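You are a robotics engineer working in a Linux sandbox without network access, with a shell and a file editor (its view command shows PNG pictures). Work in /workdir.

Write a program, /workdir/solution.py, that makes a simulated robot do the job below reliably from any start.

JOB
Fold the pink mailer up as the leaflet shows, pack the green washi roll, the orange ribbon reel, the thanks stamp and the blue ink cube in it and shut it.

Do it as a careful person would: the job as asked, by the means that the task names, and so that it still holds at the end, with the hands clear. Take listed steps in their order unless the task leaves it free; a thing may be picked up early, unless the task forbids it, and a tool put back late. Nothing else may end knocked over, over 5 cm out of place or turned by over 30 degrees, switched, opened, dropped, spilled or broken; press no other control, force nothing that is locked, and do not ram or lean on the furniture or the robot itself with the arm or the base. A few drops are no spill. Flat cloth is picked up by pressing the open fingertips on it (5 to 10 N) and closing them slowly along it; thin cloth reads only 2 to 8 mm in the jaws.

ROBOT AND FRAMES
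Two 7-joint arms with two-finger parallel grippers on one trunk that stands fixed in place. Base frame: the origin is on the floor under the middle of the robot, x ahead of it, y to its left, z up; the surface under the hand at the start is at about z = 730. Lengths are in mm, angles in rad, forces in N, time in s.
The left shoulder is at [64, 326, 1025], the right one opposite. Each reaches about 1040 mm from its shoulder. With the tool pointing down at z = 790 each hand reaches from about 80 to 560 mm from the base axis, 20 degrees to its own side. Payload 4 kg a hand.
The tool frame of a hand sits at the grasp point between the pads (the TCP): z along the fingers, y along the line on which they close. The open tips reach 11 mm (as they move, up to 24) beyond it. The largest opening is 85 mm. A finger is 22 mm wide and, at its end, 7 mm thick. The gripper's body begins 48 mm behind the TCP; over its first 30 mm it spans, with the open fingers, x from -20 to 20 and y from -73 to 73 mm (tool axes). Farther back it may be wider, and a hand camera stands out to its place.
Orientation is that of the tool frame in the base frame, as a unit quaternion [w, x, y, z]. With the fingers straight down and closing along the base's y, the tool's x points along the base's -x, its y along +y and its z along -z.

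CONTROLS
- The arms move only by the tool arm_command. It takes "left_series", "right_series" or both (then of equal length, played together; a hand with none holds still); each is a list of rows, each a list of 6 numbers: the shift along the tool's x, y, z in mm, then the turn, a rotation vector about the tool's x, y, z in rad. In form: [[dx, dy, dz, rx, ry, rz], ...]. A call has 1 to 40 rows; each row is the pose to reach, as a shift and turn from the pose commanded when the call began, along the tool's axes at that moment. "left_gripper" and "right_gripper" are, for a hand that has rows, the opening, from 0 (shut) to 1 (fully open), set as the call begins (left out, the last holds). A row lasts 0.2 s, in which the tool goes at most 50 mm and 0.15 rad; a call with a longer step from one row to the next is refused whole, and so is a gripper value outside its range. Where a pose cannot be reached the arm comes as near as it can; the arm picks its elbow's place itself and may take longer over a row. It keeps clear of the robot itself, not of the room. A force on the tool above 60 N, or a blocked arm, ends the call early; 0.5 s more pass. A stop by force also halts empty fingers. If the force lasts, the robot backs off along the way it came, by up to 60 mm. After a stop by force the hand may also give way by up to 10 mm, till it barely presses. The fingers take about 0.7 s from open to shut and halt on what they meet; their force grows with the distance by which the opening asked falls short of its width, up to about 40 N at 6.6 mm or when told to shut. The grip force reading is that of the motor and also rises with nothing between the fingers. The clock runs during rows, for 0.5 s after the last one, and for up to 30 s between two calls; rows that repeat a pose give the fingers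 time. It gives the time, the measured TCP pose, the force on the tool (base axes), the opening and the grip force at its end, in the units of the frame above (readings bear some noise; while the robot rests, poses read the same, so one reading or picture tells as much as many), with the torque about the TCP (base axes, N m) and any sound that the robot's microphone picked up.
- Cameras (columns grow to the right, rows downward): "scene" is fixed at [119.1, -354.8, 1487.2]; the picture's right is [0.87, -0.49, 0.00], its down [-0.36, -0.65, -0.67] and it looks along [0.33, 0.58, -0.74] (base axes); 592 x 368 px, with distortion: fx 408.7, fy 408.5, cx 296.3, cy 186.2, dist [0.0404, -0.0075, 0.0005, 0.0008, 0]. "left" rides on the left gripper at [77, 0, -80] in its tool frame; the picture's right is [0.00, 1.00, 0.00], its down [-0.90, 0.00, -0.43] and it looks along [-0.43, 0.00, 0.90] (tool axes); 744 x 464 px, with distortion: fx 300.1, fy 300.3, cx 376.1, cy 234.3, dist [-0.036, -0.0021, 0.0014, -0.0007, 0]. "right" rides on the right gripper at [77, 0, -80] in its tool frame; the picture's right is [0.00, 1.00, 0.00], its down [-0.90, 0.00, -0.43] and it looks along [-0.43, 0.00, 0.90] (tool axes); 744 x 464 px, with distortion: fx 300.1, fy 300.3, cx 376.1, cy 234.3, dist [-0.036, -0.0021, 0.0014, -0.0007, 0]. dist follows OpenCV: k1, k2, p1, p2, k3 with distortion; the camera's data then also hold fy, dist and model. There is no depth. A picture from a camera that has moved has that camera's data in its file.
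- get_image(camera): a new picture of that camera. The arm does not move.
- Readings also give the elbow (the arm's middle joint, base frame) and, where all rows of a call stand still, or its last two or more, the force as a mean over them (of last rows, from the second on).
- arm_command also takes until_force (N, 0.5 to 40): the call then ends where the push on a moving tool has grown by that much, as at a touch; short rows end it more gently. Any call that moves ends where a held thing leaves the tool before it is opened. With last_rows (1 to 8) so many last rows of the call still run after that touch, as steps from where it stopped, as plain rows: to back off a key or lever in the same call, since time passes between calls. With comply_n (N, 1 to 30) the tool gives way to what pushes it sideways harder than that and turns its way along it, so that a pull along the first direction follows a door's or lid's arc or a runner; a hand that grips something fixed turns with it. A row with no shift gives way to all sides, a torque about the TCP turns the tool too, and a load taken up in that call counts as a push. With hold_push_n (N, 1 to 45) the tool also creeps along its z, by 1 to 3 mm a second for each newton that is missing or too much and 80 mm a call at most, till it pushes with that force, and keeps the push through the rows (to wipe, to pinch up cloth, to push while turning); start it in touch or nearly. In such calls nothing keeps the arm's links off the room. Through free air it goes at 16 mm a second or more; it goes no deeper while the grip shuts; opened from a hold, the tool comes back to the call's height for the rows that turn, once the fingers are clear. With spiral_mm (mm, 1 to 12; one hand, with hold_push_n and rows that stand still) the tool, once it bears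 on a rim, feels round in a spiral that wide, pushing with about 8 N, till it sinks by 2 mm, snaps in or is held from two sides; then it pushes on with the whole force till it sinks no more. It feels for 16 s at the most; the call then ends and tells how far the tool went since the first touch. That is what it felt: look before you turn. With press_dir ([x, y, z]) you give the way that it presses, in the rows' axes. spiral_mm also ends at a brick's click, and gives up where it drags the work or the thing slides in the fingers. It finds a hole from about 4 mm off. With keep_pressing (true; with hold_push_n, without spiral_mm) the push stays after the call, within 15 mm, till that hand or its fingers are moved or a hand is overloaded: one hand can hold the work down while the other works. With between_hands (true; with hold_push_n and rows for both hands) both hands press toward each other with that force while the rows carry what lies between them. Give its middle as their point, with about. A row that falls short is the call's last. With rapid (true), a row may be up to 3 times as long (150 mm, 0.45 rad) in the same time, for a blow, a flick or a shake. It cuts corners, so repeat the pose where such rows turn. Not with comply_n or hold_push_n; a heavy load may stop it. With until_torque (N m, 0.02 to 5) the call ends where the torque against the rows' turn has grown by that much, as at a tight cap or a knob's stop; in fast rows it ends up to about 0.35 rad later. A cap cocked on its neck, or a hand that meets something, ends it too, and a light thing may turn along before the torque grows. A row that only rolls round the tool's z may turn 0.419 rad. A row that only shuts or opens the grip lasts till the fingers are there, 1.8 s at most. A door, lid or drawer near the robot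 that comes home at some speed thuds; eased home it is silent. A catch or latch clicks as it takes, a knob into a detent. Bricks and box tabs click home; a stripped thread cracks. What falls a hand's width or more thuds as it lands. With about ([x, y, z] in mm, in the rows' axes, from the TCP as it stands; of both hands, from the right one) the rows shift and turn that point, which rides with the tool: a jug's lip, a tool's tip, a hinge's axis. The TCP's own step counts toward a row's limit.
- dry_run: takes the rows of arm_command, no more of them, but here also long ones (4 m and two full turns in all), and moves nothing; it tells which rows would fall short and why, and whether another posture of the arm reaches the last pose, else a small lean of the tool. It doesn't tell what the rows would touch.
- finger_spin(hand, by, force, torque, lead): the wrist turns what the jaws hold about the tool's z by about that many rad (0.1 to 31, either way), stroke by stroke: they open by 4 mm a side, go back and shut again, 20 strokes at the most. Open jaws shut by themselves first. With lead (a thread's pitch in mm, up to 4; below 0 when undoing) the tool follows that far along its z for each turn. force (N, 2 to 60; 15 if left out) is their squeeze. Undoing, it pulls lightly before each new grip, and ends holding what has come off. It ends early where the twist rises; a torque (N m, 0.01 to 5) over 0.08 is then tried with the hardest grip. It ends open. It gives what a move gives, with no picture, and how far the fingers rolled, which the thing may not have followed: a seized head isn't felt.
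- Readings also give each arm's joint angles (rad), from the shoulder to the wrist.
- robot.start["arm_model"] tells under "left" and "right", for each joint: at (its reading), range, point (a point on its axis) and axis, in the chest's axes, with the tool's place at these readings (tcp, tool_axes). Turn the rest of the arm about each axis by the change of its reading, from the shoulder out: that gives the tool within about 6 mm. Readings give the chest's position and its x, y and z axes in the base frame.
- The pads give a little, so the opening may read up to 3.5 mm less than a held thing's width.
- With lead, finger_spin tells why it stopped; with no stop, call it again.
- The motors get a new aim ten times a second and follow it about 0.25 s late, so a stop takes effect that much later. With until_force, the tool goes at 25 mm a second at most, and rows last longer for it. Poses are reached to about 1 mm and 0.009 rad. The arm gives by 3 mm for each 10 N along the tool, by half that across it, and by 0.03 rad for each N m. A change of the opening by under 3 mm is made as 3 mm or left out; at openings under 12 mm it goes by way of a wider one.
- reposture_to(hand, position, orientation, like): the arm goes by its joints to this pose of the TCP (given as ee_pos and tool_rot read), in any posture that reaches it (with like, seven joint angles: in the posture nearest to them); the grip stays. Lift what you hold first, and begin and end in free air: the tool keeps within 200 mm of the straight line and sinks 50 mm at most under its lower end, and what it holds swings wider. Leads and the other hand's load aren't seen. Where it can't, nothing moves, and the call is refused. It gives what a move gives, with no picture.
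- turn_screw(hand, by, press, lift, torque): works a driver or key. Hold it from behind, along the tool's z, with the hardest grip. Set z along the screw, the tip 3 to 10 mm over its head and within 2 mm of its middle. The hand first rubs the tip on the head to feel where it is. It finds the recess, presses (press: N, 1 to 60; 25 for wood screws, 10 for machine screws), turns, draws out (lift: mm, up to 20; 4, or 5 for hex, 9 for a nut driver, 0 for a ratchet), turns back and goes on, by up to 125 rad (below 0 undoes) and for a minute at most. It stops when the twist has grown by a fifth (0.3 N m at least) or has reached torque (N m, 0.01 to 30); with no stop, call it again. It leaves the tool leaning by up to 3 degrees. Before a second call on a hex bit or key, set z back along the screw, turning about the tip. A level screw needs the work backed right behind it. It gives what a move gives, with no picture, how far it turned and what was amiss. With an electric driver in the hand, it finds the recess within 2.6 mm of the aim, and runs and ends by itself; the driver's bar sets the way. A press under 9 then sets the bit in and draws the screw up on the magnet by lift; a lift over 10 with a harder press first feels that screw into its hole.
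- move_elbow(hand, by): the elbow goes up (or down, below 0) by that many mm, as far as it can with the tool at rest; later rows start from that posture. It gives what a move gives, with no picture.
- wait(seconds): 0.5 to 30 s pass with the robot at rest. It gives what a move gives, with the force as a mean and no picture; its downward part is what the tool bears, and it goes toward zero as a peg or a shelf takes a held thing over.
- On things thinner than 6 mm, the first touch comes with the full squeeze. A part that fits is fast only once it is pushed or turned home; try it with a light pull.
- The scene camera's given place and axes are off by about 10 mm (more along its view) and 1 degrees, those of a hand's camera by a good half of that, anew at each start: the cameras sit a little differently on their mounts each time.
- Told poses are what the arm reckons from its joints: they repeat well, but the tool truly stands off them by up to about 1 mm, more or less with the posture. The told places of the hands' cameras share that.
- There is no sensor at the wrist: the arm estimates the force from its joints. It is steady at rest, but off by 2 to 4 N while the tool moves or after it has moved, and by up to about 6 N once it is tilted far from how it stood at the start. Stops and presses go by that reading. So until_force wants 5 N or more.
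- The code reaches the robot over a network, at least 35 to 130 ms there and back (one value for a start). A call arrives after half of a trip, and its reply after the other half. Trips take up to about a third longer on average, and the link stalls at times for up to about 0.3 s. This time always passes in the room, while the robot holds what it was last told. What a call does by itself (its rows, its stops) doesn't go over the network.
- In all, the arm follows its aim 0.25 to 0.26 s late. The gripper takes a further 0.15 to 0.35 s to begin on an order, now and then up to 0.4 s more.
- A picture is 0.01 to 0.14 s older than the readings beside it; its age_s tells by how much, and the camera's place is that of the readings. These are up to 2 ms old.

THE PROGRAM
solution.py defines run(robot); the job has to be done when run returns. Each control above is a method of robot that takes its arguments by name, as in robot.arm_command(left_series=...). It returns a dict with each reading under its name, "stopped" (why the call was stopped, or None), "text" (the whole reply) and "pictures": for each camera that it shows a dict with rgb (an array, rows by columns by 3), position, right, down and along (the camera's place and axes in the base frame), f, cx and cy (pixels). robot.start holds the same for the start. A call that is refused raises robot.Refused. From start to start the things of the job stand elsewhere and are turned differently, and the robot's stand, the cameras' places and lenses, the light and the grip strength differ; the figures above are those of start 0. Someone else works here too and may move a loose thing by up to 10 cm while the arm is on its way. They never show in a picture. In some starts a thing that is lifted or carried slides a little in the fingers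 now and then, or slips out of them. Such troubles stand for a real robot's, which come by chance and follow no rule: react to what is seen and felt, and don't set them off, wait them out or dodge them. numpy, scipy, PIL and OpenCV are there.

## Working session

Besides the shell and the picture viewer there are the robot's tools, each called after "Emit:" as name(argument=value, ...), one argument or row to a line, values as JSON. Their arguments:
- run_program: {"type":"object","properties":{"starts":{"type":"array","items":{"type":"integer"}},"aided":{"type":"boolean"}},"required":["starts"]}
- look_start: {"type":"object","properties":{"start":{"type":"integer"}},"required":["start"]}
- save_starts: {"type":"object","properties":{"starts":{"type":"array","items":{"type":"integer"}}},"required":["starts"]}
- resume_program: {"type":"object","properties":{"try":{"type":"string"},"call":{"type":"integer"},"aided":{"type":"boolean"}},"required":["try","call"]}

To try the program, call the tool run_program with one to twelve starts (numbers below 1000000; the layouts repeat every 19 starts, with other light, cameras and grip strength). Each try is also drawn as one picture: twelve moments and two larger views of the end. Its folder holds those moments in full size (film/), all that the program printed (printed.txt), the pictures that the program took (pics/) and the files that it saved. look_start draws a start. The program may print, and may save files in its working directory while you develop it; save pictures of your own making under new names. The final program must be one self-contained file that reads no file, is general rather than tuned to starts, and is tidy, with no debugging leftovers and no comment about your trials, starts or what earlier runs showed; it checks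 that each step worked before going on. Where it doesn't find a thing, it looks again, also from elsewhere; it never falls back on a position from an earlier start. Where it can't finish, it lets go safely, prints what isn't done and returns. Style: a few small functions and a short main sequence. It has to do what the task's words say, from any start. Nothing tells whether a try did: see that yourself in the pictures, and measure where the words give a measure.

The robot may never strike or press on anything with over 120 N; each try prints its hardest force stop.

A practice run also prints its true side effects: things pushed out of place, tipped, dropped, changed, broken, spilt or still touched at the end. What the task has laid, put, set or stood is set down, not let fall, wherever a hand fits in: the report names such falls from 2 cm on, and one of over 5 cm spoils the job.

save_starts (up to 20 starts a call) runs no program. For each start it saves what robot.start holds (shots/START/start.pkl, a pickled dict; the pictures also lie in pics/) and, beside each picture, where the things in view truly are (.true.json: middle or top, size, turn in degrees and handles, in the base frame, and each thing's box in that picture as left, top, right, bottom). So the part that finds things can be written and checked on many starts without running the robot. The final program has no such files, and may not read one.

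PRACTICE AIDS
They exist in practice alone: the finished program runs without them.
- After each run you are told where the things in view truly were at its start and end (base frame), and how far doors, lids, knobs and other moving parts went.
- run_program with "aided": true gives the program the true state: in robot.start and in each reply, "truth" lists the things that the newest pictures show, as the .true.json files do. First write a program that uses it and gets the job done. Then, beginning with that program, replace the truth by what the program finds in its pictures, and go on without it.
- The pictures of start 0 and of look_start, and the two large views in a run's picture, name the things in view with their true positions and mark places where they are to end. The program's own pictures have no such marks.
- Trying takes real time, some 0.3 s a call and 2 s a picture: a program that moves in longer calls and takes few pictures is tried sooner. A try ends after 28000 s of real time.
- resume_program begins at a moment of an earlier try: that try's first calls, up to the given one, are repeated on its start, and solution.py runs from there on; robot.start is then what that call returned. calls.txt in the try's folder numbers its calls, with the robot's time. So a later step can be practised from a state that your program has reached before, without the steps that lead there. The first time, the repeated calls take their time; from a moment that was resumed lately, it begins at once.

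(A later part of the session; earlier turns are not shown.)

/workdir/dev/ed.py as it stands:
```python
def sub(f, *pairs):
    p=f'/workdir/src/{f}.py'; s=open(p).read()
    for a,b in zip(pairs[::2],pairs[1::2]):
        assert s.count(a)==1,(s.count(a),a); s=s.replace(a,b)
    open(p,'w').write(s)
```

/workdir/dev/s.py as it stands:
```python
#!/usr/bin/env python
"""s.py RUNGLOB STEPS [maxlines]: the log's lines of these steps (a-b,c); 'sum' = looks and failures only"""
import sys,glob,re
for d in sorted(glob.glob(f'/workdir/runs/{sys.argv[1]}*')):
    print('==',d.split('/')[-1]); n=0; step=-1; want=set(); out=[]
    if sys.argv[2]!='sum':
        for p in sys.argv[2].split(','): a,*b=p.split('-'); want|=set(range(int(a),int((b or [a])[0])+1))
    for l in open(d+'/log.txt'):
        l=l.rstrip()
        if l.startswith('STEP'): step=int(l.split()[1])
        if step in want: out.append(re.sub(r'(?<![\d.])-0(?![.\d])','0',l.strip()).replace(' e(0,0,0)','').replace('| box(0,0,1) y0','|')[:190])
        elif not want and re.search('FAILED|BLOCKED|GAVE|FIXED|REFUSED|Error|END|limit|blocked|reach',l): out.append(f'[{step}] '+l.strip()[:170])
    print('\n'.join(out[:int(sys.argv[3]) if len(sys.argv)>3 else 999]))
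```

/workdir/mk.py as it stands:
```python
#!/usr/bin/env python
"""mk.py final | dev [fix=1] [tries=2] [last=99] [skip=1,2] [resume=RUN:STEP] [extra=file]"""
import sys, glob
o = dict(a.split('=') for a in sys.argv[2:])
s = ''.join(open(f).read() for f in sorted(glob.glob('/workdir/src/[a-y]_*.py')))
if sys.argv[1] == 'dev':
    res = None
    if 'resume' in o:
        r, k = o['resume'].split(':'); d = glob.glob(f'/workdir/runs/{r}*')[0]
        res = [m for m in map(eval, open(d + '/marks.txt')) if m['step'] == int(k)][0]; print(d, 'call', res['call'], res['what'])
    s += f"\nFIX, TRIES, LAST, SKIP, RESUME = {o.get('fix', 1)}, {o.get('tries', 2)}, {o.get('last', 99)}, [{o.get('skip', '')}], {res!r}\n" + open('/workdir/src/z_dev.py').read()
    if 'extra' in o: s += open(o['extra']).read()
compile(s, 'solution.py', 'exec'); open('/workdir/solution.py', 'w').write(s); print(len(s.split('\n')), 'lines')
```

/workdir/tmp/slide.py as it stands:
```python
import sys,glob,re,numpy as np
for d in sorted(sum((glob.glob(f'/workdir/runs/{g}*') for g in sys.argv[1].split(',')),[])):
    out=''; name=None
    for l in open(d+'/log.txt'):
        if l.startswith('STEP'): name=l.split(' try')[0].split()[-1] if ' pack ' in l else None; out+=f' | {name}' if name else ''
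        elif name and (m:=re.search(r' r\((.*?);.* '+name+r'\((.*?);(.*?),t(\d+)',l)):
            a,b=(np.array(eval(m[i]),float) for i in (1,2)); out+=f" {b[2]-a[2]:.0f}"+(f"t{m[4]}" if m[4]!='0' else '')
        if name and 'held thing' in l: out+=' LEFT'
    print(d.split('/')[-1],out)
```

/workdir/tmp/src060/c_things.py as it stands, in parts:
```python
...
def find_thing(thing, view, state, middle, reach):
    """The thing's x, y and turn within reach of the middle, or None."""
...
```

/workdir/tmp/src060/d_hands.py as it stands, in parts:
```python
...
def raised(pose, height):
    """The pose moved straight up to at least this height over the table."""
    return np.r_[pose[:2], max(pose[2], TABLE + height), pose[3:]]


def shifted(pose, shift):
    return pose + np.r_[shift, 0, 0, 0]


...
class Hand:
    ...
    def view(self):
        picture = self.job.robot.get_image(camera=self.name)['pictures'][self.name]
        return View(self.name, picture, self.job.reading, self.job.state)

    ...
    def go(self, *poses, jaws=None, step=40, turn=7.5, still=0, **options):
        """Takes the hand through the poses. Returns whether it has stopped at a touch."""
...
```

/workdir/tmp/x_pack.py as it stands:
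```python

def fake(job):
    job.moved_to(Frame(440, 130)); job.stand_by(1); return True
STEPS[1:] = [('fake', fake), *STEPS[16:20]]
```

```bash
cd /workdir && python dev/s.py 061_start306 3 60; python dev/s.py 061_start309 2,3,4,5 70 | grep -v FIND | cut -c1-170; grep -l "held thing" runs/0[45-6]*/log.txt
```

```text
== 061_start306
STEP 3 pack the thanks stamp try 1 t=71 real=114
32 t73 r(-40,-280,271;180) e(0,0,1) F(0,1,0) w85 | box(-33,44,1) y-18
FIND 33 thanks stamp [ 357.8 -235.4   93.1] err -1,1,0
34 t77 r(-82,-366,111;93) e(0,-1,1) F(-1,0,0) w58 | box(-33,44,1) y-18
FIND 35 thanks stamp [ 359.1 -236.2   93. ] err 0,0,0
36 t83 r(-81,-367,22;93) e(0,-1,13) F(-1,1,1) w58 | box(-33,44,1) y-18 stamp(-52,-375,13;-96,t0)  !! stopped in row 22 (right hand): the force on the tool changed by as much as was asked; th
37 t84 r(-81,-366,110;93) e(0,1,0) F(-1,1,0) w58 | box(-33,44,1) y-18
FAILED pack the thanks stamp
STEP 3 pack the thanks stamp try 2 t=84 real=134
38 t87 r(-41,-280,270;180) e(-1,0,0) F(1,0,1) w85 | box(-33,44,1) y-18
FIND 39 thanks stamp [ 386.9 -244.6   84.6] err -1,0,1
40 t92 r(-53,-375,110;84) F(-2,0,0) w58 | box(-33,44,1) y-18
FIND 41 thanks stamp [ 388.2 -244.9   84. ] err 0,0,0
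42 t97 r(-51,-375,8;84) e(1,0,-1) F(-2,0,1) w58 | box(-33,44,1) y-18
43 t100 r(-51,-375,8;84) e(0,0,-1) F(-1,0,1) w34 | box(-33,44,1) y-18
44 t103 r(-36,-164,46;180) e(-1,1,0) F(-2,0,0) w34 | box(-33,44,1) y-18 stamp(-36,-164,51;0,t0)
45 t105 r(-31,-31,89;180) e(-1,1,1) F(-1,-1,0) w34 | box(-33,44,1) y-18 stamp(-31,-31,94;0,t0)
46 t107 r(22,-31,30;180) e(-1,1,1) F(-1,1,0) w34 | box(-33,44,1) y-18 stamp(22,-31,35;0,t0)
47 t109 r(29,-32,7;180) e(-2,0,5) F(-2,-1,1) w34 | box(-33,44,1) y-18 stamp(29,-32,13;0,t0)  !! stopped in row 7 (right hand): the force on the tool changed by as much as was asked; the comm
48 t110 r(28,-31,7;180) e(-1,1,0) F(-1,0,2) w43 | box(-33,44,1) y-18
49 t112 r(1,-31,94;180) e(0,1,0) F(-3,-1,0) w43 | box(-33,44,1) y-18
50 t113 r(-60,-30,130;180) F(-1,0,0) w85 | box(-33,44,1) y-18
FIND 51 thanks stamp [468.   99.4  -0.5] err 0,0,0
52 t115 r(-35,-165,131;180) e(0,0,1) F(-2,-1,1) w85 | box(-33,44,1) y-18
== 061_start309
STEP 2 pack the blue ink cube try 1 t=41 real=65
17 t45 r(-40,-280,271;180) e(0,0,1) F(1,0,0) w85 | box(20,46,1) y-8
19 t48 r(-26,-320,109;175) e(0,0,-1) F(1,0,1) w64 | box(20,46,1) y-8
21 t53 r(-25,-319,8;175) F(0,0,2) w64 | box(20,46,1) y-8
22 t55 r(-25,-319,8;175) F(0,0,2) w40 | box(20,46,1) y-8
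23 t57 r(-35,-165,45;180) e(0,0,-1) F(1,0,1) w40 | box(20,46,1) y-8 cube(-36,-165,50;0,t0)
24 t59 r(-30,28,88;180) F(0,0,2) w40 | box(20,46,1) y-8 cube(-31,28,91;0,t2)
25 t61 r(24,28,28;180) F(1,0,1) w40 | box(20,46,1) y-8 cube(23,27,31;0,t3)
26 t63 r(31,29,10;180) e(-2,1,9) F(1,0,1) w40 | box(20,46,1) y-8 cube(30,29,13;0,t2)  !! stopped in row 7 (right hand): the force on the tool changed by as much as was as
27 t64 r(30,28,10;180) e(-1,-1,0) F(1,-1,1) w49 | box(20,46,1) y-8 cube(29,27,12;0,t0)
28 t66 r(1,27,93;180) e(-2,-1,0) F(0,0,1) w49 | box(20,46,1) y-8
29 t67 r(-60,-31,130;180) e(0,-1,0) F(0,-1,0) w85 | box(20,46,1) y-8
31 t68 r(-36,-166,129;180) e(-1,-1,-1) F(0,1,1) w85 | box(20,46,1) y-8
STEP 3 pack the thanks stamp try 1 t=68 real=114
32 t70 r(-40,-280,270;180) F(1,-1,0) w85 | box(20,46,1) y-8
34 t73 r(-41,-431,270;180) e(-1,-1,0) F(0,-2,0) w85 | box(20,46,1) y-8
36 t76 r(61,-418,109;187) e(0,-1,-1) F(1,-1,2) w58 | box(20,46,1) y-8
38 t81 r(61,-418,8;188) e(-1,-1,-1) F(0,0,2) w58 | box(20,46,1) y-8
39 t83 r(61,-418,8;188) e(-1,-1,0) F(0,0,2) w34 | box(20,46,1) y-8
40 t85 r(-36,-166,46;180) e(-1,-1,0) F(1,0,1) w34 | box(20,46,1) y-8 stamp(-34,-166,51;0,t0)
41 t87 r(-31,-32,88;180) e(-1,0,0) F(1,0,2) w34 | box(20,46,1) y-8 stamp(-29,-33,93;0,t0)
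42 t89 r(22,-33,28;180) e(0,-1,0) F(1,0,2) w34 | box(20,46,1) y-8 stamp(23,-33,31;0,t2)
43 t90 r(28,-33,11;180) e(-3,-1,9) F(0,0,1) w34 | box(20,46,1) y-8 stamp(29,-33,13;0,t2)  !! stopped in row 7 (right hand): the force on the tool changed by as much as wa
44 t92 r(27,-33,10;180) e(-1,1,0) F(0,1,1) w43 | box(20,46,1) y-8
45 t93 r(1,-32,93;180) e(-1,0,0) F(0,0,0) w43 | box(20,46,1) y-8
46 t95 r(-61,-30,130;180) e(-1,0,0) F(0,-1,0) w85 | box(20,46,1) y-8
48 t97 r(-37,-165,129;180) e(-2,0,-1) F(1,1,1) w85 | box(20,46,1) y-8
STEP 4 pack the green washi roll try 1 t=97 real=163
49 t98 r(-41,-280,270;180) e(-1,0,0) F(0,1,-1) w85 | box(20,46,1) y-8
51 t100 r(-26,-437,110;180) e(-1,0,0) F(0,-1,1) w24 | box(20,46,1) y-8
53 t106 r(-25,-437,10;180) e(-1,1,0) F(1,-1,2) w24 | box(20,46,1) y-8
54 t108 r(-25,-437,10;180) e(-1,1,0) F(1,-1,2) w11 | box(20,46,1) y-8
55 t110 r(-36,-165,44;180) e(-1,0,-2) F(0,-1,0) w11 | box(20,46,1) y-8 roll(-36,-147,48;180,t0)
56 t112 r(-32,30,87;180) e(-2,0,-1) F(0,0,-1) w11 | box(20,46,1) y-8 roll(-32,47,90;-180,t0)
57 t113 r(-28,30,30;180) e(-1,0,-1) F(1,0,1) w11 | box(20,46,1) y-8 roll(-28,47,33;-180,t0)
58 t115 r(-28,29,9;180) e(-1,0,6) F(1,-1,1) w11 | box(20,46,1) y-8 roll(-28,47,12;-180,t0)  !! stopped in row 7 (right hand): the force on the tool changed by as much as 
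59 t117 r(-28,30,9;180) F(1,-1,0) w20 | box(20,46,1) y-8
60 t118 r(-26,30,99;180) e(1,0,0) F(0,1,-1) w20 | box(20,46,1) y-8
61 t120 r(-60,-30,129;180) e(0,0,-1) F(0,-1,0) w85 | box(20,46,1) y-8
63 t121 r(-35,-165,130;180) F(1,-1,1) w85 | box(20,46,1) y-8
STEP 5 pack the orange ribbon reel try 1 t=121 real=203
64 t123 r(-41,-280,269;180) e(-1,0,-1) F(0,-1,1) w85 | box(20,46,1) y-8
66 t125 r(58,-318,109;180) e(0,-1,-1) F(1,0,1) w74 | box(20,46,1) y-8
68 t130 r(59,-318,5;180) e(-1,0,-1) F(1,1,2) w74 | box(20,46,1) y-8
69 t132 r(60,-318,6;180) e(0,0,-1) F(0,0,2) w50 | box(20,46,1) y-8
70 t134 r(-35,-164,46;180) e(0,1,0) F(1,0,1) w50 | box(20,46,1) y-8 reel(-34,-164,53;-18,t0)
71 t135 r(-30,-22,88;180) F(1,-1,0) w50 | box(20,46,1) y-8 reel(-29,-22,95;-18,t1)
72 t137 r(-26,-22,27;180) e(1,0,-1) F(2,-1,1) w50 | box(20,46,1) y-8 reel(-26,-22,34;-18,t0)
73 t139 r(-27,-22,5;180) e(0,0,5) F(1,0,2) w50 | box(20,46,1) y-8 reel(-26,-22,12;-18,t0)  !! stopped in row 7 (right hand): the force on the tool changed by as much as w
74 t140 r(-27,-22,5;180) F(1,0,1) w58 | box(20,46,1) y-8
75 t142 r(-27,-22,96;180) F(0,0,-1) w58 | box(20,46,1) y-8
76 t143 r(-60,-30,130;180) F(0,-1,1) w85 | box(20,46,1) y-8
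78 t144 r(-36,-165,130;180) e(-1,0,0) F(0,0,1) w85 | box(20,46,1) y-8
END t=144 real=238
runs/040_start0/log.txt
runs/044_start0/log.txt
runs/047_start0/log.txt
runs/047_start9/log.txt
runs/048_start0/log.txt
runs/048_start14/log.txt
runs/048_start4/log.txt
runs/048_start7/log.txt
runs/051_start0/log.txt
runs/052_start0/log.txt
runs/052_start10/log.txt
runs/052_start2/log.txt
runs/052_start3/log.txt
runs/052_start5/log.txt
runs/052_start6/log.txt
runs/052_start8/log.txt
runs/055_start5/log.txt
runs/057_start5/log.txt
runs/060_start210/log.txt
runs/060_start218/log.txt
runs/060_start220/log.txt
runs/060_start221/log.txt
runs/060_start222/log.txt
runs/060_start224/log.txt
runs/060_start225/log.txt
runs/060_start226/log.txt
```

```bash
cd /workdir && for f in runs/0[456]*/log.txt; do awk -v f=$f '/^STEP/{s=$0} /held thing/{print f, s}' $f; done | sed 's/ t=.*//' | awk '{$1="";$2="";$3="";print}' | sort | uniq -c; grep -h "held thing" runs/060_start210/log.txt | cut -c1-400; python tmp/slide.py 060 2>&1 | tail -12
```

```text
      8   
     21    fold a right ear try 1
     10    fold the left wing try 1
      4    fold the right wing try 1
     30    lock the left wall try 1
     31    lock the right wall try 1
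      2    lock the right wall try 2
      8    shut the lid try 1
      3    tuck the flap in try 1
  56 t109 r(-1,-199,85;91) e(-2,-4,-25) F(1,-2,-1) w60 | box(0,0,2) y0  !! stopped in row 3 (right hand): the held thing left the tool; cmd=meas
  148 t283 r(22,-96,17;181) e(-0,2,12) F(2,-2,1) w10 | box(-0,-1,1) y1 Rt=59  !! stopped in row 1 (right hand): the held thing left the tool; cmd=meas
  149 t285 r(22,-96,17;181) e(0,2,12) F(0,-2,2) w10 | box(-0,-0,1) y1 Rt=63 Ri=116  !! stopped in row 4 (right hand): the held thing left the tool; cmd=meas
  158 t295 r(22,-96,15;181) e(-0,-1,-4) F(2,-1,-0) w10 | box(-0,-0,2) y-0  !! stopped in row 6 (right hand): the held thing left the tool; cmd=meas
  185 t344 l(22,95,18;180) e(0,-0,7) F(-0,-3,2) w11 | box(0,-1,2) y0  !! stopped in row 3 (left hand): the held thing left the tool; cmd=meas
  279 t508 l(59,58,99;90) e(-0,0,1) F(-2,1,-1) w19 | box(1,0,2) y-1 Li=88 Lw=155  !! stopped in row 3 (left hand): the held thing left the tool; cmd=meas
060_start210  | cube 5 | cube 4 4 5 4 | stamp 6 6 6t1 7 | roll 3 3 3 3 3 | reel 7 7 7 7
060_start218  | cube 5 | cube 6 6 6 6 | stamp 6 7 6 7 | roll 4 5 5t1 5 | reel 6 6 7 6
060_start220  | cube 4 4 4 4 | stamp 4 3 4t1 4t1 | roll 4 3 4 4 | reel 5 6 6 6
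060_start221  | cube 5 5 5 5 | stamp 4 5t1 4t1 5 | roll 2 2 2 2 | reel 9 8 8 8
060_start222  | cube 6 5 5 5 | stamp 5t1 5 5 5 | roll 2 1 2 1 | reel 6t1 6 6 6
060_start224  | cube 5 5 5 6 5 | stamp 5 5 4 5 | roll 4 4 3 4 3 | reel 6 6 6 6
060_start225  | cube 4 4 4 4 | stamp 5 5t1 6 6 | roll 2 2 2 3 | reel 7 7t1 7t1 7t1
060_start226  | cube 6 6 6 6 | stamp 5 5 5 5 | roll 3 | roll 3 3 3 3 | reel 8 8 8 8
```

```bash
cd /workdir && cat dev/ed.py && python - <<'E'
import sys; sys.path.insert(0,'dev')
from ed import sub
sub('f_pack', """        hand.go(jaws=thing.grip - 8, still=3)
""", """        find_thing(thing, hand.view(), job.state, place[:2], 30)
        hand.go(jaws=thing.grip - 8, still=3)
        find_thing(thing, hand.view(), job.state, place[:2], 30)
""",
"""    hand.go(raised(hand.aim, 88), shifted(pose, 82 * back), shifted(pose, 22 * back))
    hand.go(shifted(pose, -6 * back), step=4, until_force=6)""",
"""    hand.go(raised(hand.aim, 88), shifted(pose, 82 * back), shifted(pose, 26 * Z))
    hand.go(shifted(pose, -6 * Z), step=4, until_force=6)""")
E
./mk.py dev fix=0 tries=4 extra=tmp/x_pack.py
```

```text
def sub(f, *pairs):
    p=f'/workdir/src/{f}.py'; s=open(p).read()
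    for a,b in zip(pairs[::2],pairs[1::2]):
        assert s.count(a)==1,(s.count(a),a); s=s.replace(a,b)
    open(p,'w').write(s)
1202 lines
```

Emit:
run_program(
  starts=[305,302,310,311,312,313,314,315],
  aided=true,
)

```text
start 305: the program ran to its end; ended at 152 s after 84 calls; force stops 0; side effects: none; picture: runs/062_start305/film.png
truly, at the start (base frame, mm): pink mailer middle [462.0, 262.0, 731.0], turned -88.0 degrees; green washi roll middle [425.0, -50.0, 743.0], turned 96.0 degrees; pink mailer inside top [466.0, 262.0, 733.0], turned -88.0 degrees; orange ribbon reel middle [533.0, -125.0, 743.0], turned -104.0 degrees; thanks stamp middle [434.0, -135.0, 743.0], turned -78.0 degrees; blue ink cube middle [524.0, -39.0, 743.0], turned -90.0 degrees; pink mailer back wall middle [558.0, 265.0, 731.0], turned to -0.0 degrees (shut 90.0, open 0.0); pink mailer left back ear middle [552.0, 389.0, 731.0], turned to 0.0 degrees (shut 90.0, open 0.0); pink mailer left outer wall middle [458.0, 392.0, 731.0], turned to 0.0 degrees (shut 90.0, open 0.0); pink mailer lid middle [652.0, 268.0, 731.0], turned to -0.0 degrees (shut 90.0, open 0.0); pink mailer left lid wing middle [649.0, 379.0, 731.0], turned to 0.0 degrees (shut 90.0, open 0.0); pink mailer left wall top middle [457.0, 427.0, 731.0], turned to 0.0 degrees (shut 90.0, open 0.0); pink mailer right back ear middle [560.0, 142.0, 731.0], turned to 0.0 degrees (shut 90.0, open 0.0); pink mailer front wall middle [367.0, 259.0, 731.0], turned to 0.0 degrees (shut 90.0, open 0.0); pink mailer right outer wall middle [467.0, 132.0, 731.0], turned to 0.0 degrees (shut 90.0, open 0.0); pink mailer left inner wall middle [456.0, 461.0, 731.0], turned to 0.0 degrees (shut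 90.0, open 0.0)
truly, at the end (base frame, mm): pink mailer middle [462.0, 262.0, 732.0], turned -88.0 degrees; green washi roll middle [413.0, 179.0, 742.0], turned 100.0 degrees; pink mailer inside top [466.0, 263.0, 733.0], turned -88.0 degrees; orange ribbon reel middle [415.0, 108.0, 742.0], turned -104.0 degrees; thanks stamp middle [467.0, 98.0, 742.0], turned 0.0 degrees; blue ink cube middle [470.0, 159.0, 742.0], turned -90.0 degrees; bamboo tray middle [479.0, -87.0, 737.0], turned -84.0 degrees; pink mailer right inner wall middle [469.0, 63.0, 732.0], turned to -0.0 degrees (shut 90.0, open 0.0); pink mailer right wall top middle [468.0, 98.0, 731.0], turned to 0.0 degrees (shut 90.0, open 0.0); pink mailer front wall middle [367.0, 259.0, 732.0], turned to 0.0 degrees (shut 90.0, open 0.0); pink mailer left front ear middle [364.0, 383.0, 732.0], turned to -0.0 degrees (shut 90.0, open 0.0); pink mailer left outer wall middle [458.0, 392.0, 732.0], turned to -0.0 degrees (shut 90.0, open 0.0); pink mailer right front ear middle [372.0, 136.0, 732.0], turned to -0.0 degrees (shut 90.0, open 0.0); pink mailer right outer wall middle [467.0, 133.0, 731.0], turned to -0.0 degrees (shut 90.0, open 0.0); pink mailer left wall top middle [457.0, 427.0, 732.0], turned to -0.0 degrees (shut 90.0, open 0.0); pink mailer back wall middle [558.0, 266.0, 732.0], turned to -0.0 degrees (shut 90.0, open 0.0)
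truly, parts that move: pink mailer back wall turns from 90 (shut) to 0 (open) degrees: -0 at the start, -0 to -0 on the way, -0 at the end; pink mailer left back ear turns from 90 (shut) to 0 (open) degrees: 0 at the start, 0 to 0 on the way, 0 at the end; pink mailer left outer wall turns from 90 (shut) to 0 (open) degrees: 0 at the start, 0 to 0 on the way, -0 at the end; pink mailer lid turns from 90 (shut) to 0 (open) degrees: -0 at the start, -0 to -0 on the way, -0 at the end; pink mailer left lid wing turns from 90 (shut) to 0 (open) degrees: 0 at the start, 0 to 0 on the way, 0 at the end; pink mailer left wall top turns from 90 (shut) to 0 (open) degrees: 0 at the start, 0 to 0 on the way, -0 at the end; pink mailer right back ear turns from 90 (shut) to 0 (open) degrees: 0 at the start, 0 to 0 on the way, 0 at the end; pink mailer front wall turns from 90 (shut) to 0 (open) degrees: 0 at the start, 0 to 0 on the way, 0 at the end
END

start 302: the program ran to its end; ended at 160 s after 94 calls; force stops 0; side effects: none; picture: runs/062_start302/film.png
truly, at the start (base frame, mm): pink mailer middle [503.0, 195.0, 732.0], turned -101.0 degrees; green washi roll middle [468.0, -145.0, 743.0], turned -6.0 degrees; pink mailer inside top [507.0, 194.0, 733.0], turned -101.0 degrees; orange ribbon reel middle [373.0, -236.0, 743.0], turned 154.0 degrees; thanks stamp middle [382.0, -136.0, 743.0], turned -180.0 degrees; blue ink cube middle [458.0, -244.0, 743.0], turned 168.0 degrees; bamboo tray middle [420.0, -190.0, 737.0], turned 174.0 degrees; pink mailer back wall middle [597.0, 177.0, 731.0], turned to 0.0 degrees (shut 90.0, open 0.0); pink mailer right outer wall middle [479.0, 67.0, 732.0], turned to -0.0 degrees (shut 90.0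, open 0.0); pink mailer front wall middle [410.0, 213.0, 732.0], turned to -0.0 degrees (shut 90.0, open 0.0); pink mailer right back ear middle [572.0, 56.0, 731.0], turned to 0.0 degrees (shut 90.0, open 0.0); pink mailer right wall top middle [472.0, 33.0, 732.0], turned to 0.0 degrees (shut 90.0, open 0.0); pink mailer right front ear middle [387.0, 91.0, 732.0], turned to -0.0 degrees (shut 90.0, open 0.0); teal t-shirt middle [688.0, -350.0, 763.0], its own corners (two of the hem, then the upper outer ends) [[609.0, -297.0, 732.0], [784.0, -277.0, 735.0], [755.0, -345.0, 731.0], [666.0, -353.0, 731.0]], the middle of its top edge [752.0, -367.0, 732.0], 18% lying open; pink mailer left outer wall middle [528.0, 322.0, 732.0], turned to -0.0 degrees (shut 90.0, open 0.0); pink mailer left back ear middle [619.0, 298.0, 732.0], turned to 0.0 degrees (shut 90.0, open 0.0)
truly, at the end (base frame, mm): pink mailer middle [503.0, 195.0, 732.0], turned -101.0 degrees; green washi roll middle [412.0, 177.0, 742.0], turned 0.0 degrees; pink mailer inside top [507.0, 194.0, 733.0], turned -101.0 degrees; orange ribbon reel middle [414.0, 108.0, 742.0], turned 156.0 degrees; thanks stamp middle [469.0, 98.0, 742.0], turned -180.0 degrees; blue ink cube middle [471.0, 159.0, 742.0], turned -180.0 degrees; pink mailer right inner wall middle [466.0, -1.0, 732.0], turned to -0.0 degrees (shut 90.0, open 0.0); pink mailer right wall top middle [472.0, 33.0, 732.0], turned to 0.0 degrees (shut 90.0, open 0.0); pink mailer right outer wall middle [479.0, 67.0, 732.0], turned to 0.0 degrees (shut 90.0, open 0.0); pink mailer right front ear middle [387.0, 91.0, 731.0], turned to -0.0 degrees (shut 90.0, open 0.0); pink mailer left front ear middle [434.0, 334.0, 732.0], turned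 to 0.0 degrees (shut 90.0, open 0.0); bamboo tray middle [420.0, -190.0, 737.0], turned 174.0 degrees; pink mailer front wall middle [410.0, 213.0, 732.0], turned to 0.0 degrees (shut 90.0, open 0.0); pink mailer left outer wall middle [528.0, 322.0, 732.0], turned to -0.0 degrees (shut 90.0, open 0.0); pink mailer right back ear middle [572.0, 56.0, 732.0], turned to 0.0 degrees (shut 90.0, open 0.0); pink mailer left wall top middle [534.0, 357.0, 732.0], turned to 0.0 degrees (shut 90.0, open 0.0)
truly, parts that move: pink mailer back wall turns from 90 (shut) to 0 (open) degrees: 0 at the start, 0 to 0 on the way, -0 at the end; pink mailer right outer wall turns from 90 (shut) to 0 (open) degrees: -0 at the start, -0 to -0 on the way, 0 at the end; pink mailer front wall turns from 90 (shut) to 0 (open) degrees: -0 at the start, -0 to -0 on the way, 0 at the end; pink mailer right back ear turns from 90 (shut) to 0 (open) degrees: 0 at the start, 0 to 0 on the way, 0 at the end; pink mailer right wall top turns from 90 (shut) to 0 (open) degrees: 0 at the start, 0 to 0 on the way, 0 at the end; pink mailer right front ear turns from 90 (shut) to 0 (open) degrees: -0 at the start, -0 to -0 on the way, -0 at the end; pink mailer left outer wall turns from 90 (shut) to 0 (open) degrees: -0 at the start, -0 to -0 on the way, -0 at the end; pink mailer left back ear turns from 90 (shut) to 0 (open) degrees: 0 at the start, 0 to 0 on the way, 0 at the end
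5 pack the orange ribbon reel: 2 tries
END

start 310: the program ran to its end; ended at 158 s after 84 calls; force stops 0; side effects: none; picture: runs/062_start310/film.png
truly, at the start (base frame, mm): pink mailer middle [405.0, 230.0, 731.0], turned -84.0 degrees; green washi roll middle [380.0, -218.0, 743.0], turned -92.0 degrees; pink mailer inside top [409.0, 230.0, 733.0], turned -84.0 degrees; orange ribbon reel middle [283.0, -128.0, 743.0], turned 68.0 degrees; thanks stamp middle [383.0, -132.0, 743.0], turned 94.0 degrees; blue ink cube middle [280.0, -214.0, 743.0], turned 82.0 degrees; teal t-shirt middle [588.0, -250.0, 763.0], its own corners (two of the hem, then the upper outer ends) [[509.0, -197.0, 732.0], [684.0, -177.0, 735.0], [655.0, -245.0, 731.0], [566.0, -253.0, 731.0]], the middle of its top edge [652.0, -267.0, 732.0], 18% lying open; pink mailer back wall middle [500.0, 240.0, 731.0], turned to -0.0 degrees (shut 90.0, open 0.0); pink mailer right back ear middle [512.0, 117.0, 731.0], turned to 0.0 degrees (shut 90.0, open 0.0); pink mailer lid middle [594.0, 250.0, 731.0], turned to -0.0 degrees (shut 90.0, open 0.0); pink mailer right lid wing middle [607.0, 141.0, 731.0], turned to 0.0 degrees (shut 90.0, open 0.0); pink mailer right outer wall middle [419.0, 100.0, 731.0], turned to 0.0 degrees (shut 90.0, open 0.0); wooden heart middle [749.0, -210.0, 739.0], turned -75.0 degrees; pink mailer right wall top middle [423.0, 66.0, 731.0], turned to 0.0 degrees (shut 90.0, open 0.0); pink mailer left back ear middle [486.0, 363.0, 731.0], turned to 0.0 degrees (shut 90.0, open 0.0); pink mailer right inner wall middle [427.0, 32.0, 731.0], turned to 0.0 degrees (shut 90.0, open 0.0)
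truly, at the end (base frame, mm): pink mailer middle [405.0, 230.0, 731.0], turned -84.0 degrees; green washi roll middle [415.0, 178.0, 742.0], turned -99.0 degrees; pink mailer inside top [409.0, 230.0, 733.0], turned -84.0 degrees; orange ribbon reel middle [413.0, 107.0, 742.0], turned 68.0 degrees; thanks stamp middle [467.0, 97.0, 742.0], turned -180.0 degrees; blue ink cube middle [470.0, 157.0, 742.0], turned 180.0 degrees; pink mailer right inner wall middle [427.0, 32.0, 732.0], turned to -0.0 degrees (shut 90.0, open 0.0); pink mailer right wall top middle [423.0, 66.0, 732.0], turned to 0.1 degrees (shut 90.0, open 0.0); pink mailer right outer wall middle [420.0, 101.0, 731.0], turned to -0.0 degrees (shut 90.0, open 0.0); bamboo tray middle [331.0, -173.0, 737.0], turned 88.0 degrees; pink mailer left outer wall middle [391.0, 359.0, 731.0], turned to 0.0 degrees (shut 90.0, open 0.0); pink mailer right front ear middle [325.0, 97.0, 732.0], turned to 0.0 degrees (shut 90.0, open 0.0); pink mailer left back ear middle [486.0, 363.0, 732.0], turned to 0.0 degrees (shut 90.0, open 0.0); pink mailer left front ear middle [298.0, 342.0, 732.0], turned to -0.0 degrees (shut 90.0, open 0.0); pink mailer back wall middle [500.0, 240.0, 732.0], turned to 0.0 degrees (shut 90.0, open 0.0); pink mailer right back ear middle [513.0, 117.0, 731.0], turned to -0.0 degrees (shut 90.0, open 0.0)
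truly, parts that move: pink mailer back wall turns from 90 (shut) to 0 (open) degrees: -0 at the start, -0 to -0 on the way, 0 at the end; pink mailer right back ear turns from 90 (shut) to 0 (open) degrees: 0 at the start, 0 to 0 on the way, -0 at the end; pink mailer lid turns from 90 (shut) to 0 (open) degrees: -0 at the start, -0 to -0 on the way, -0 at the end; pink mailer right lid wing turns from 90 (shut) to 0 (open) degrees: 0 at the start, 0 to 0 on the way, 0 at the end; pink mailer right outer wall turns from 90 (shut) to 0 (open) degrees: 0 at the start, 0 to 0 on the way, -0 at the end; pink mailer right wall top turns from 90 (shut) to 0 (open) degrees: 0 at the start, 0 to 0.1 on the way, 0.1 at the end; pink mailer left back ear turns from 90 (shut) to 0 (open) degrees: 0 at the start, 0 to 0 on the way, 0 at the end; pink mailer right inner wall turns from 90 (shut) to 0 (open) degrees: 0 at the start, 0 to 0 on the way, -0 at the end
END

start 311: the program ran to its end; ended at 148 s after 84 calls; force stops 0; side effects: none; picture: runs/062_start311/film.png
truly, at the start (base frame, mm): pink mailer middle [380.0, 278.0, 731.0], turned -79.0 degrees; green washi roll middle [324.0, -183.0, 743.0], turned -159.0 degrees; pink mailer inside top [384.0, 278.0, 733.0], turned -79.0 degrees; orange ribbon reel middle [369.0, -59.0, 743.0], turned 1.0 degrees; thanks stamp middle [405.0, -152.0, 743.0], turned 27.0 degrees; blue ink cube middle [288.0, -90.0, 743.0], turned 15.0 degrees; pink mailer right back ear middle [497.0, 175.0, 731.0], turned to 0.0 degrees (shut 90.0, open 0.0); pink mailer back wall middle [474.0, 296.0, 731.0], turned to -0.0 degrees (shut 90.0, open 0.0); bamboo tray middle [346.0, -121.0, 737.0], turned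 21.0 degrees; pink mailer right lid wing middle [589.0, 206.0, 731.0], turned to 0.0 degrees (shut 90.0, open 0.0); pink mailer lid middle [566.0, 314.0, 731.0], turned to -0.0 degrees (shut 90.0, open 0.0); pink mailer right outer wall middle [405.0, 150.0, 731.0], turned to 0.0 degrees (shut 90.0, open 0.0); pink mailer right wall top middle [412.0, 116.0, 731.0], turned to 0.0 degrees (shut 90.0, open 0.0); pink mailer right inner wall middle [419.0, 82.0, 731.0], turned to 0.0 degrees (shut 90.0, open 0.0); pink mailer left back ear middle [449.0, 417.0, 731.0], turned to 0.0 degrees (shut 90.0, open 0.0); pink mailer tuck flap middle [655.0, 332.0, 731.0], turned to -0.0 degrees (shut 90.0, open 0.0)
truly, at the end (base frame, mm): pink mailer middle [380.0, 278.0, 731.0], turned -79.0 degrees; green washi roll middle [412.0, 178.0, 742.0], turned -154.0 degrees; pink mailer inside top [384.0, 279.0, 733.0], turned -79.0 degrees; orange ribbon reel middle [414.0, 108.0, 742.0], turned 1.0 degrees; thanks stamp middle [470.0, 97.0, 742.0], turned 0.0 degrees; blue ink cube middle [470.0, 158.0, 742.0], turned 90.0 degrees; bamboo tray middle [346.0, -121.0, 737.0], turned 21.0 degrees; pink mailer right inner wall middle [419.0, 82.0, 731.0], turned to 0.1 degrees (shut 90.0, open 0.0); pink mailer right wall top middle [412.0, 116.0, 732.0], turned to -0.1 degrees (shut 90.0, open 0.0); pink mailer back wall middle [474.0, 296.0, 731.0], turned to -0.0 degrees (shut 90.0, open 0.0); pink mailer left outer wall middle [355.0, 405.0, 732.0], turned to 0.0 degrees (shut 90.0, open 0.0); pink mailer left back ear middle [449.0, 417.0, 731.0], turned to 0.0 degrees (shut 90.0, open 0.0); pink mailer right outer wall middle [405.0, 150.0, 732.0], turned to 0.0 degrees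 (shut 90.0, open 0.0); pink mailer front wall middle [287.0, 259.0, 732.0], turned to 0.0 degrees (shut 90.0, open 0.0); pink mailer right front ear middle [312.0, 138.0, 732.0], turned to 0.0 degrees (shut 90.0, open 0.0); pink mailer left wall top middle [349.0, 440.0, 732.0], turned to -0.0 degrees (shut 90.0, open 0.0)
truly, parts that move: pink mailer right back ear turns from 90 (shut) to 0 (open) degrees: 0 at the start, 0 to 0 on the way, -0 at the end; pink mailer back wall turns from 90 (shut) to 0 (open) degrees: -0 at the start, -0 to -0 on the way, -0 at the end; pink mailer right lid wing turns from 90 (shut) to 0 (open) degrees: 0 at the start, 0 to 0 on the way, 0 at the end; pink mailer lid turns from 90 (shut) to 0 (open) degrees: -0 at the start, -0 to -0 on the way, 0 at the end; pink mailer right outer wall turns from 90 (shut) to 0 (open) degrees: 0 at the start, 0 to 0 on the way, 0 at the end; pink mailer right wall top turns from 90 (shut) to 0 (open) degrees: 0 at the start, -0.1 to 0 on the way, -0.1 at the end; pink mailer right inner wall turns from 90 (shut) to 0 (open) degrees: 0 at the start, 0 to 0.1 on the way, 0.1 at the end; pink mailer left back ear turns from 90 (shut) to 0 (open) degrees: 0 at the start, 0 to 0 on the way, 0 at the end
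END

start 312: the program ran to its end; ended at 147 s after 84 calls; force stops 0; side effects: none; picture: runs/062_start312/film.png
truly, at the start (base frame, mm): pink mailer middle [396.0, 229.0, 731.0], turned -105.0 degrees; green washi roll middle [339.0, -98.0, 743.0], turned 81.0 degrees; pink mailer inside top [400.0, 227.0, 733.0], turned -105.0 degrees; orange ribbon reel middle [424.0, -199.0, 743.0], turned -119.0 degrees; thanks stamp middle [325.0, -182.0, 743.0], turned -93.0 degrees; blue ink cube middle [438.0, -114.0, 743.0], turned -105.0 degrees; teal t-shirt middle [588.0, -349.0, 763.0], its own corners (two of the hem, then the upper outer ends) [[509.0, -297.0, 732.0], [684.0, -276.0, 735.0], [655.0, -345.0, 731.0], [567.0, -353.0, 731.0]], the middle of its top edge [652.0, -366.0, 732.0], 18% lying open; bamboo tray middle [382.0, -148.0, 737.0], turned -99.0 degrees; pink mailer back wall middle [488.0, 203.0, 731.0], turned to -0.0 degrees (shut 90.0, open 0.0); pink mailer right back ear middle [453.0, 84.0, 731.0], turned to 0.0 degrees (shut 90.0, open 0.0); pink mailer right outer wall middle [361.0, 103.0, 731.0], turned to 0.0 degrees (shut 90.0, open 0.0); pink mailer right wall top middle [352.0, 70.0, 731.0], turned to 0.0 degrees (shut 90.0, open 0.0); pink mailer front wall middle [304.0, 254.0, 731.0], turned to 0.0 degrees (shut 90.0, open 0.0); pink mailer lid middle [578.0, 178.0, 731.0], turned to -0.0 degrees (shut 90.0, open 0.0); pink mailer right front ear middle [272.0, 135.0, 731.0], turned to -0.0 degrees (shut 90.0, open 0.0); pink mailer right inner wall middle [342.0, 37.0, 731.0], turned to 0.0 degrees (shut 90.0, open 0.0)
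truly, at the end (base frame, mm): pink mailer middle [396.0, 229.0, 731.0], turned -105.0 degrees; green washi roll middle [413.0, 178.0, 742.0], turned 80.0 degrees; pink mailer inside top [400.0, 227.0, 733.0], turned -105.0 degrees; orange ribbon reel middle [413.0, 108.0, 742.0], turned -120.0 degrees; thanks stamp middle [467.0, 99.0, 742.0], turned 0.0 degrees; blue ink cube middle [471.0, 157.0, 742.0], turned -90.0 degrees; pink mailer right inner wall middle [342.0, 37.0, 732.0], turned to -0.0 degrees (shut 90.0, open 0.0); bamboo tray middle [382.0, -148.0, 737.0], turned -99.0 degrees; pink mailer right wall top middle [352.0, 70.0, 732.0], turned to 0.0 degrees (shut 90.0, open 0.0); pink mailer right back ear middle [453.0, 84.0, 731.0], turned to 0.0 degrees (shut 90.0, open 0.0); pink mailer right outer wall middle [361.0, 103.0, 732.0], turned to 0.0 degrees (shut 90.0, open 0.0); pink mailer left outer wall middle [430.0, 354.0, 732.0], turned to -0.0 degrees (shut 90.0, open 0.0); pink mailer left wall top middle [440.0, 387.0, 732.0], turned to -0.0 degrees (shut 90.0, open 0.0); pink mailer left front ear middle [338.0, 373.0, 732.0], turned to -0.0 degrees (shut 90.0, open 0.0); pink mailer right lid wing middle [550.0, 71.0, 732.0], turned to 0.0 degrees (shut 90.0, open 0.0); pink mailer left back ear middle [519.0, 322.0, 731.0], turned to 0.0 degrees (shut 90.0, open 0.0)
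truly, parts that move: pink mailer back wall turns from 90 (shut) to 0 (open) degrees: -0 at the start, -0 to -0 on the way, -0 at the end; pink mailer right back ear turns from 90 (shut) to 0 (open) degrees: 0 at the start, 0 to 0 on the way, 0 at the end; pink mailer right outer wall turns from 90 (shut) to 0 (open) degrees: 0 at the start, 0 to 0 on the way, 0 at the end; pink mailer right wall top turns from 90 (shut) to 0 (open) degrees: 0 at the start, 0 to 0 on the way, 0 at the end; pink mailer front wall turns from 90 (shut) to 0 (open) degrees: 0 at the start, 0 to 0 on the way, -0 at the end; pink mailer lid turns from 90 (shut) to 0 (open) degrees: -0 at the start, -0 to -0 on the way, 0 at the end; pink mailer right front ear turns from 90 (shut) to 0 (open) degrees: -0 at the start, -0 to -0 on the way, 0 at the end; pink mailer right inner wall turns from 90 (shut) to 0 (open) degrees: 0 at the start, 0 to 0 on the way, -0 at the end
END

start 313: the program ran to its end; ended at 171 s after 84 calls; force stops 0; side effects: none; picture: runs/062_start313/film.png
truly, at the start (base frame, mm): pink mailer middle [407.0, 60.0, 731.0], turned -109.0 degrees; green washi roll middle [322.0, -369.0, 743.0], turned 170.0 degrees; pink mailer inside top [411.0, 59.0, 733.0], turned -109.0 degrees; orange ribbon reel middle [424.0, -286.0, 743.0], turned -30.0 degrees; thanks stamp middle [407.0, -385.0, 743.0], turned -4.0 degrees; blue ink cube middle [340.0, -271.0, 743.0], turned -16.0 degrees; teal t-shirt middle [638.0, -450.0, 763.0], its own corners (two of the hem, then the upper outer ends) [[559.0, -397.0, 732.0], [734.0, -377.0, 735.0], [705.0, -445.0, 731.0], [616.0, -453.0, 731.0]], the middle of its top edge [702.0, -467.0, 732.0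], 18% lying open; pink mailer right outer wall middle [364.0, -63.0, 731.0], turned to 0.0 degrees (shut 90.0, open 0.0); pink mailer front wall middle [317.0, 91.0, 731.0], turned to 0.0 degrees (shut 90.0, open 0.0); pink mailer right front ear middle [277.0, -26.0, 731.0], turned to -0.0 degrees (shut 90.0, open 0.0); pink mailer right wall top middle [353.0, -96.0, 731.0], turned to 0.0 degrees (shut 90.0, open 0.0); pink mailer back wall middle [497.0, 29.0, 731.0], turned to -0.0 degrees (shut 90.0, open 0.0); pink mailer right back ear middle [455.0, -88.0, 731.0], turned to 0.0 degrees (shut 90.0, open 0.0); pink mailer right inner wall middle [342.0, -128.0, 731.0], turned to 0.0 degrees (shut 90.0, open 0.0); pink mailer left outer wall middle [450.0, 183.0, 731.0], turned to 0.0 degrees (shut 90.0, open 0.0); pink mailer left front ear middle [359.0, 208.0, 731.0], turned to -0.0 degrees (shut 90.0, open 0.0)
truly, at the end (base frame, mm): pink mailer middle [407.0, 60.0, 731.0], turned -109.0 degrees; green washi roll middle [413.0, 178.0, 742.0], turned 173.0 degrees; pink mailer inside top [411.0, 59.0, 733.0], turned -109.0 degrees; orange ribbon reel middle [414.0, 108.0, 742.0], turned -31.0 degrees; thanks stamp middle [467.0, 98.0, 742.0], turned -180.0 degrees; blue ink cube middle [471.0, 158.0, 742.0], turned 91.0 degrees; pink mailer right outer wall middle [364.0, -63.0, 731.0], turned to -0.0 degrees (shut 90.0, open 0.0); pink mailer right back ear middle [455.0, -88.0, 732.0], turned to -0.0 degrees (shut 90.0, open 0.0); pink mailer right wall top middle [353.0, -96.0, 731.0], turned to -0.0 degrees (shut 90.0, open 0.0); pink mailer back wall middle [497.0, 29.0, 731.0], turned to 0.0 degrees (shut 90.0, open 0.0); pink mailer right inner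 wall middle [342.0, -128.0, 731.0], turned to -0.0 degrees (shut 90.0, open 0.0); pink mailer right front ear middle [277.0, -26.0, 732.0], turned to -0.0 degrees (shut 90.0, open 0.0); pink mailer front wall middle [317.0, 91.0, 732.0], turned to 0.0 degrees (shut 90.0, open 0.0); pink mailer right lid wing middle [551.0, -107.0, 732.0], turned to -0.0 degrees (shut 90.0, open 0.0); pink mailer left inner wall middle [472.0, 248.0, 732.0], turned to -0.0 degrees (shut 90.0, open 0.0); pink mailer left wall top middle [461.0, 216.0, 732.0], turned to 0.0 degrees (shut 90.0, open 0.0)
truly, parts that move: pink mailer right outer wall turns from 90 (shut) to 0 (open) degrees: 0 at the start, 0 to 0 on the way, -0 at the end; pink mailer front wall turns from 90 (shut) to 0 (open) degrees: 0 at the start, 0 to 0 on the way, 0 at the end; pink mailer right front ear turns from 90 (shut) to 0 (open) degrees: -0 at the start, -0 to -0 on the way, -0 at the end; pink mailer right wall top turns from 90 (shut) to 0 (open) degrees: 0 at the start, 0 to 0 on the way, -0 at the end; pink mailer back wall turns from 90 (shut) to 0 (open) degrees: -0 at the start, -0 to -0 on the way, 0 at the end; pink mailer right back ear turns from 90 (shut) to 0 (open) degrees: 0 at the start, 0 to 0 on the way, -0 at the end; pink mailer right inner wall turns from 90 (shut) to 0 (open) degrees: 0 at the start, 0 to 0 on the way, -0 at the end; pink mailer left outer wall turns from 90 (shut) to 0 (open) degrees: 0 at the start, 0 to 0 on the way, 0 at the end
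END

start 314: the program ran to its end; ended at 171 s after 94 calls; force stops 0; side effects: none; picture: runs/062_start314/film.png
truly, at the start (base frame, mm): pink mailer middle [436.0, 158.0, 731.0], turned -109.0 degrees; green washi roll middle [335.0, -298.0, 743.0], turned -175.0 degrees; pink mailer inside top [440.0, 157.0, 733.0], turned -109.0 degrees; orange ribbon reel middle [412.0, -191.0, 743.0], turned -15.0 degrees; thanks stamp middle [421.0, -291.0, 743.0], turned 11.0 degrees; blue ink cube middle [327.0, -199.0, 743.0], turned -1.0 degrees; bamboo tray middle [374.0, -245.0, 737.0], turned 5.0 degrees; teal t-shirt middle [638.0, -400.0, 763.0], its own corners (two of the hem, then the upper outer ends) [[559.0, -347.0, 732.0], [734.0, -327.0, 735.0], [705.0, -395.0, 731.0], [616.0, -403.0, 731.0]], the middle of its top edge [702.0, -417.0, 732.0], 18% lying open; pink mailer right back ear middle [485.0, 10.0, 731.0], turned to 0.0 degrees (shut 90.0, open 0.0); pink mailer right outer wall middle [394.0, 35.0, 731.0], turned to 0.0 degrees (shut 90.0, open 0.0); pink mailer back wall middle [527.0, 126.0, 731.0], turned to -0.0 degrees (shut 90.0, open 0.0); pink mailer right wall top middle [382.0, 2.0, 731.0], turned to 0.0 degrees (shut 90.0, open 0.0); pink mailer right inner wall middle [371.0, -30.0, 731.0], turned to 0.0 degrees (shut 90.0, open 0.0); pink mailer right lid wing middle [580.0, -9.0, 731.0], turned to 0.0 degrees (shut 90.0, open 0.0); pink mailer right front ear middle [307.0, 72.0, 731.0], turned to -0.0 degrees (shut 90.0, open 0.0); pink mailer front wall middle [347.0, 189.0, 731.0], turned to 0.0 degrees (shut 90.0, open 0.0)
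truly, at the end (base frame, mm): pink mailer middle [436.0, 158.0, 731.0], turned -109.0 degrees; green washi roll middle [414.0, 179.0, 742.0], turned -170.0 degrees; pink mailer inside top [440.0, 157.0, 733.0], turned -109.0 degrees; orange ribbon reel middle [414.0, 109.0, 751.0], turned -15.0 degrees; thanks stamp middle [464.0, 99.0, 742.0], turned -180.0 degrees; blue ink cube middle [469.0, 159.0, 742.0], turned 91.0 degrees; pink mailer right inner wall middle [371.0, -30.0, 732.0], turned to -0.0 degrees (shut 90.0, open 0.0); pink mailer right wall top middle [382.0, 2.0, 732.0], turned to -0.0 degrees (shut 90.0, open 0.0); pink mailer right outer wall middle [394.0, 35.0, 732.0], turned to 0.0 degrees (shut 90.0, open 0.0); pink mailer right back ear middle [485.0, 10.0, 732.0], turned to 0.0 degrees (shut 90.0, open 0.0); pink mailer left front ear middle [388.0, 306.0, 732.0], turned to 0.0 degrees (shut 90.0, open 0.0); pink mailer right front ear middle [307.0, 72.0, 732.0], turned to 0.0 degrees (shut 90.0, open 0.0); pink mailer left outer wall middle [479.0, 281.0, 732.0], turned to 0.0 degrees (shut 90.0, open 0.0); pink mailer left wall top middle [491.0, 314.0, 732.0], turned to -0.0 degrees (shut 90.0, open 0.0); pink mailer left inner wall middle [502.0, 346.0, 732.0], turned to -0.0 degrees (shut 90.0, open 0.0); pink mailer right lid wing middle [580.0, -9.0, 732.0], turned to 0.0 degrees (shut 90.0, open 0.0)
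truly, parts that move: pink mailer right back ear turns from 90 (shut) to 0 (open) degrees: 0 at the start, 0 to 0 on the way, 0 at the end; pink mailer right outer wall turns from 90 (shut) to 0 (open) degrees: 0 at the start, 0 to 0 on the way, 0 at the end; pink mailer back wall turns from 90 (shut) to 0 (open) degrees: -0 at the start, -0 to -0 on the way, 0 at the end; pink mailer right wall top turns from 90 (shut) to 0 (open) degrees: 0 at the start, 0 to 0 on the way, -0 at the end; pink mailer right inner wall turns from 90 (shut) to 0 (open) degrees: 0 at the start, 0 to 0 on the way, -0 at the end; pink mailer right lid wing turns from 90 (shut) to 0 (open) degrees: 0 at the start, 0 to 0 on the way, 0 at the end; pink mailer right front ear turns from 90 (shut) to 0 (open) degrees: -0 at the start, -0 to -0 on the way, 0 at the end; pink mailer front wall turns from 90 (shut) to 0 (open) degrees: 0 at the start, 0 to 0 on the way, 0 at the end
4 pack the green washi roll: 2 tries
END

start 315: the program ran to its end; ended at 155 s after 84 calls; force stops 0; side effects: none; picture: runs/062_start315/film.png
truly, at the start (base frame, mm): pink mailer middle [369.0, 222.0, 731.0], turned -96.0 degrees; green washi roll middle [417.0, -210.0, 743.0], turned -87.0 degrees; pink mailer inside top [373.0, 222.0, 733.0], turned -96.0 degrees; orange ribbon reel middle [313.0, -129.0, 743.0], turned 73.0 degrees; thanks stamp middle [413.0, -124.0, 743.0], turned 99.0 degrees; blue ink cube middle [317.0, -215.0, 743.0], turned 87.0 degrees; teal t-shirt middle [588.0, -349.0, 763.0], its own corners (two of the hem, then the upper outer ends) [[509.0, -297.0, 732.0], [684.0, -276.0, 735.0], [655.0, -345.0, 731.0], [567.0, -353.0, 731.0]], the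 middle of its top edge [652.0, -366.0, 732.0], 18% lying open; pink mailer back wall middle [464.0, 213.0, 731.0], turned to -0.0 degrees (shut 90.0, open 0.0); bamboo tray middle [365.0, -170.0, 737.0], turned 93.0 degrees; pink mailer lid middle [558.0, 203.0, 731.0], turned to -0.0 degrees (shut 90.0, open 0.0); pink mailer left back ear middle [475.0, 336.0, 731.0], turned to 0.0 degrees (shut 90.0, open 0.0); pink mailer left lid wing middle [570.0, 313.0, 731.0], turned to 0.0 degrees (shut 90.0, open 0.0); pink mailer right back ear middle [450.0, 90.0, 731.0], turned to 0.0 degrees (shut 90.0, open 0.0); pink mailer right lid wing middle [548.0, 93.0, 731.0], turned to 0.0 degrees (shut 90.0, open 0.0); pink mailer tuck flap middle [647.0, 194.0, 731.0], turned to -0.0 degrees (shut 90.0, open 0.0); pink mailer left outer wall middle [382.0, 351.0, 731.0], turned to 0.0 degrees (shut 90.0, open 0.0)
truly, at the end (base frame, mm): pink mailer middle [369.0, 222.0, 731.0], turned -96.0 degrees; green washi roll middle [414.0, 177.0, 742.0], turned -91.0 degrees; pink mailer inside top [373.0, 222.0, 733.0], turned -96.0 degrees; orange ribbon reel middle [413.0, 108.0, 742.0], turned 73.0 degrees; thanks stamp middle [468.0, 98.0, 742.0], turned -180.0 degrees; blue ink cube middle [471.0, 159.0, 742.0], turned 180.0 degrees; pink mailer right inner wall middle [349.0, 24.0, 732.0], turned to -0.0 degrees (shut 90.0, open 0.0); pink mailer right wall top middle [353.0, 58.0, 731.0], turned to 0.0 degrees (shut 90.0, open 0.0); pink mailer right back ear middle [450.0, 90.0, 731.0], turned to -0.0 degrees (shut 90.0, open 0.0); pink mailer right outer wall middle [356.0, 93.0, 731.0], turned to -0.0 degrees (shut 90.0, open 0.0); bamboo tray middle [365.0, -170.0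, 737.0], turned 93.0 degrees; pink mailer left outer wall middle [382.0, 351.0, 731.0], turned to -0.0 degrees (shut 90.0, open 0.0); pink mailer left back ear middle [475.0, 336.0, 731.0], turned to 0.0 degrees (shut 90.0, open 0.0); pink mailer left wall top middle [386.0, 386.0, 731.0], turned to -0.0 degrees (shut 90.0, open 0.0); pink mailer left inner wall middle [389.0, 420.0, 731.0], turned to 0.0 degrees (shut 90.0, open 0.0); pink mailer back wall middle [464.0, 213.0, 731.0], turned to -0.0 degrees (shut 90.0, open 0.0)
truly, parts that move: pink mailer back wall turns from 90 (shut) to 0 (open) degrees: -0 at the start, -0.1 to -0 on the way, -0 at the end; pink mailer lid turns from 90 (shut) to 0 (open) degrees: -0 at the start, -0 to 0.1 on the way, 0 at the end; pink mailer left back ear turns from 90 (shut) to 0 (open) degrees: 0 at the start, 0 to 0 on the way, 0 at the end; pink mailer left lid wing turns from 90 (shut) to 0 (open) degrees: 0 at the start, 0 to 0 on the way, -0 at the end; pink mailer right back ear turns from 90 (shut) to 0 (open) degrees: 0 at the start, 0 to 0 on the way, -0 at the end; pink mailer right lid wing turns from 90 (shut) to 0 (open) degrees: 0 at the start, 0 to 0 on the way, 0 at the end; pink mailer tuck flap turns from 90 (shut) to 0 (open) degrees: -0 at the start, -0 to -0 on the way, -0 at the end; pink mailer left outer wall turns from 90 (shut) to 0 (open) degrees: 0 at the start, 0 to 0 on the way, -0 at the end
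END
```

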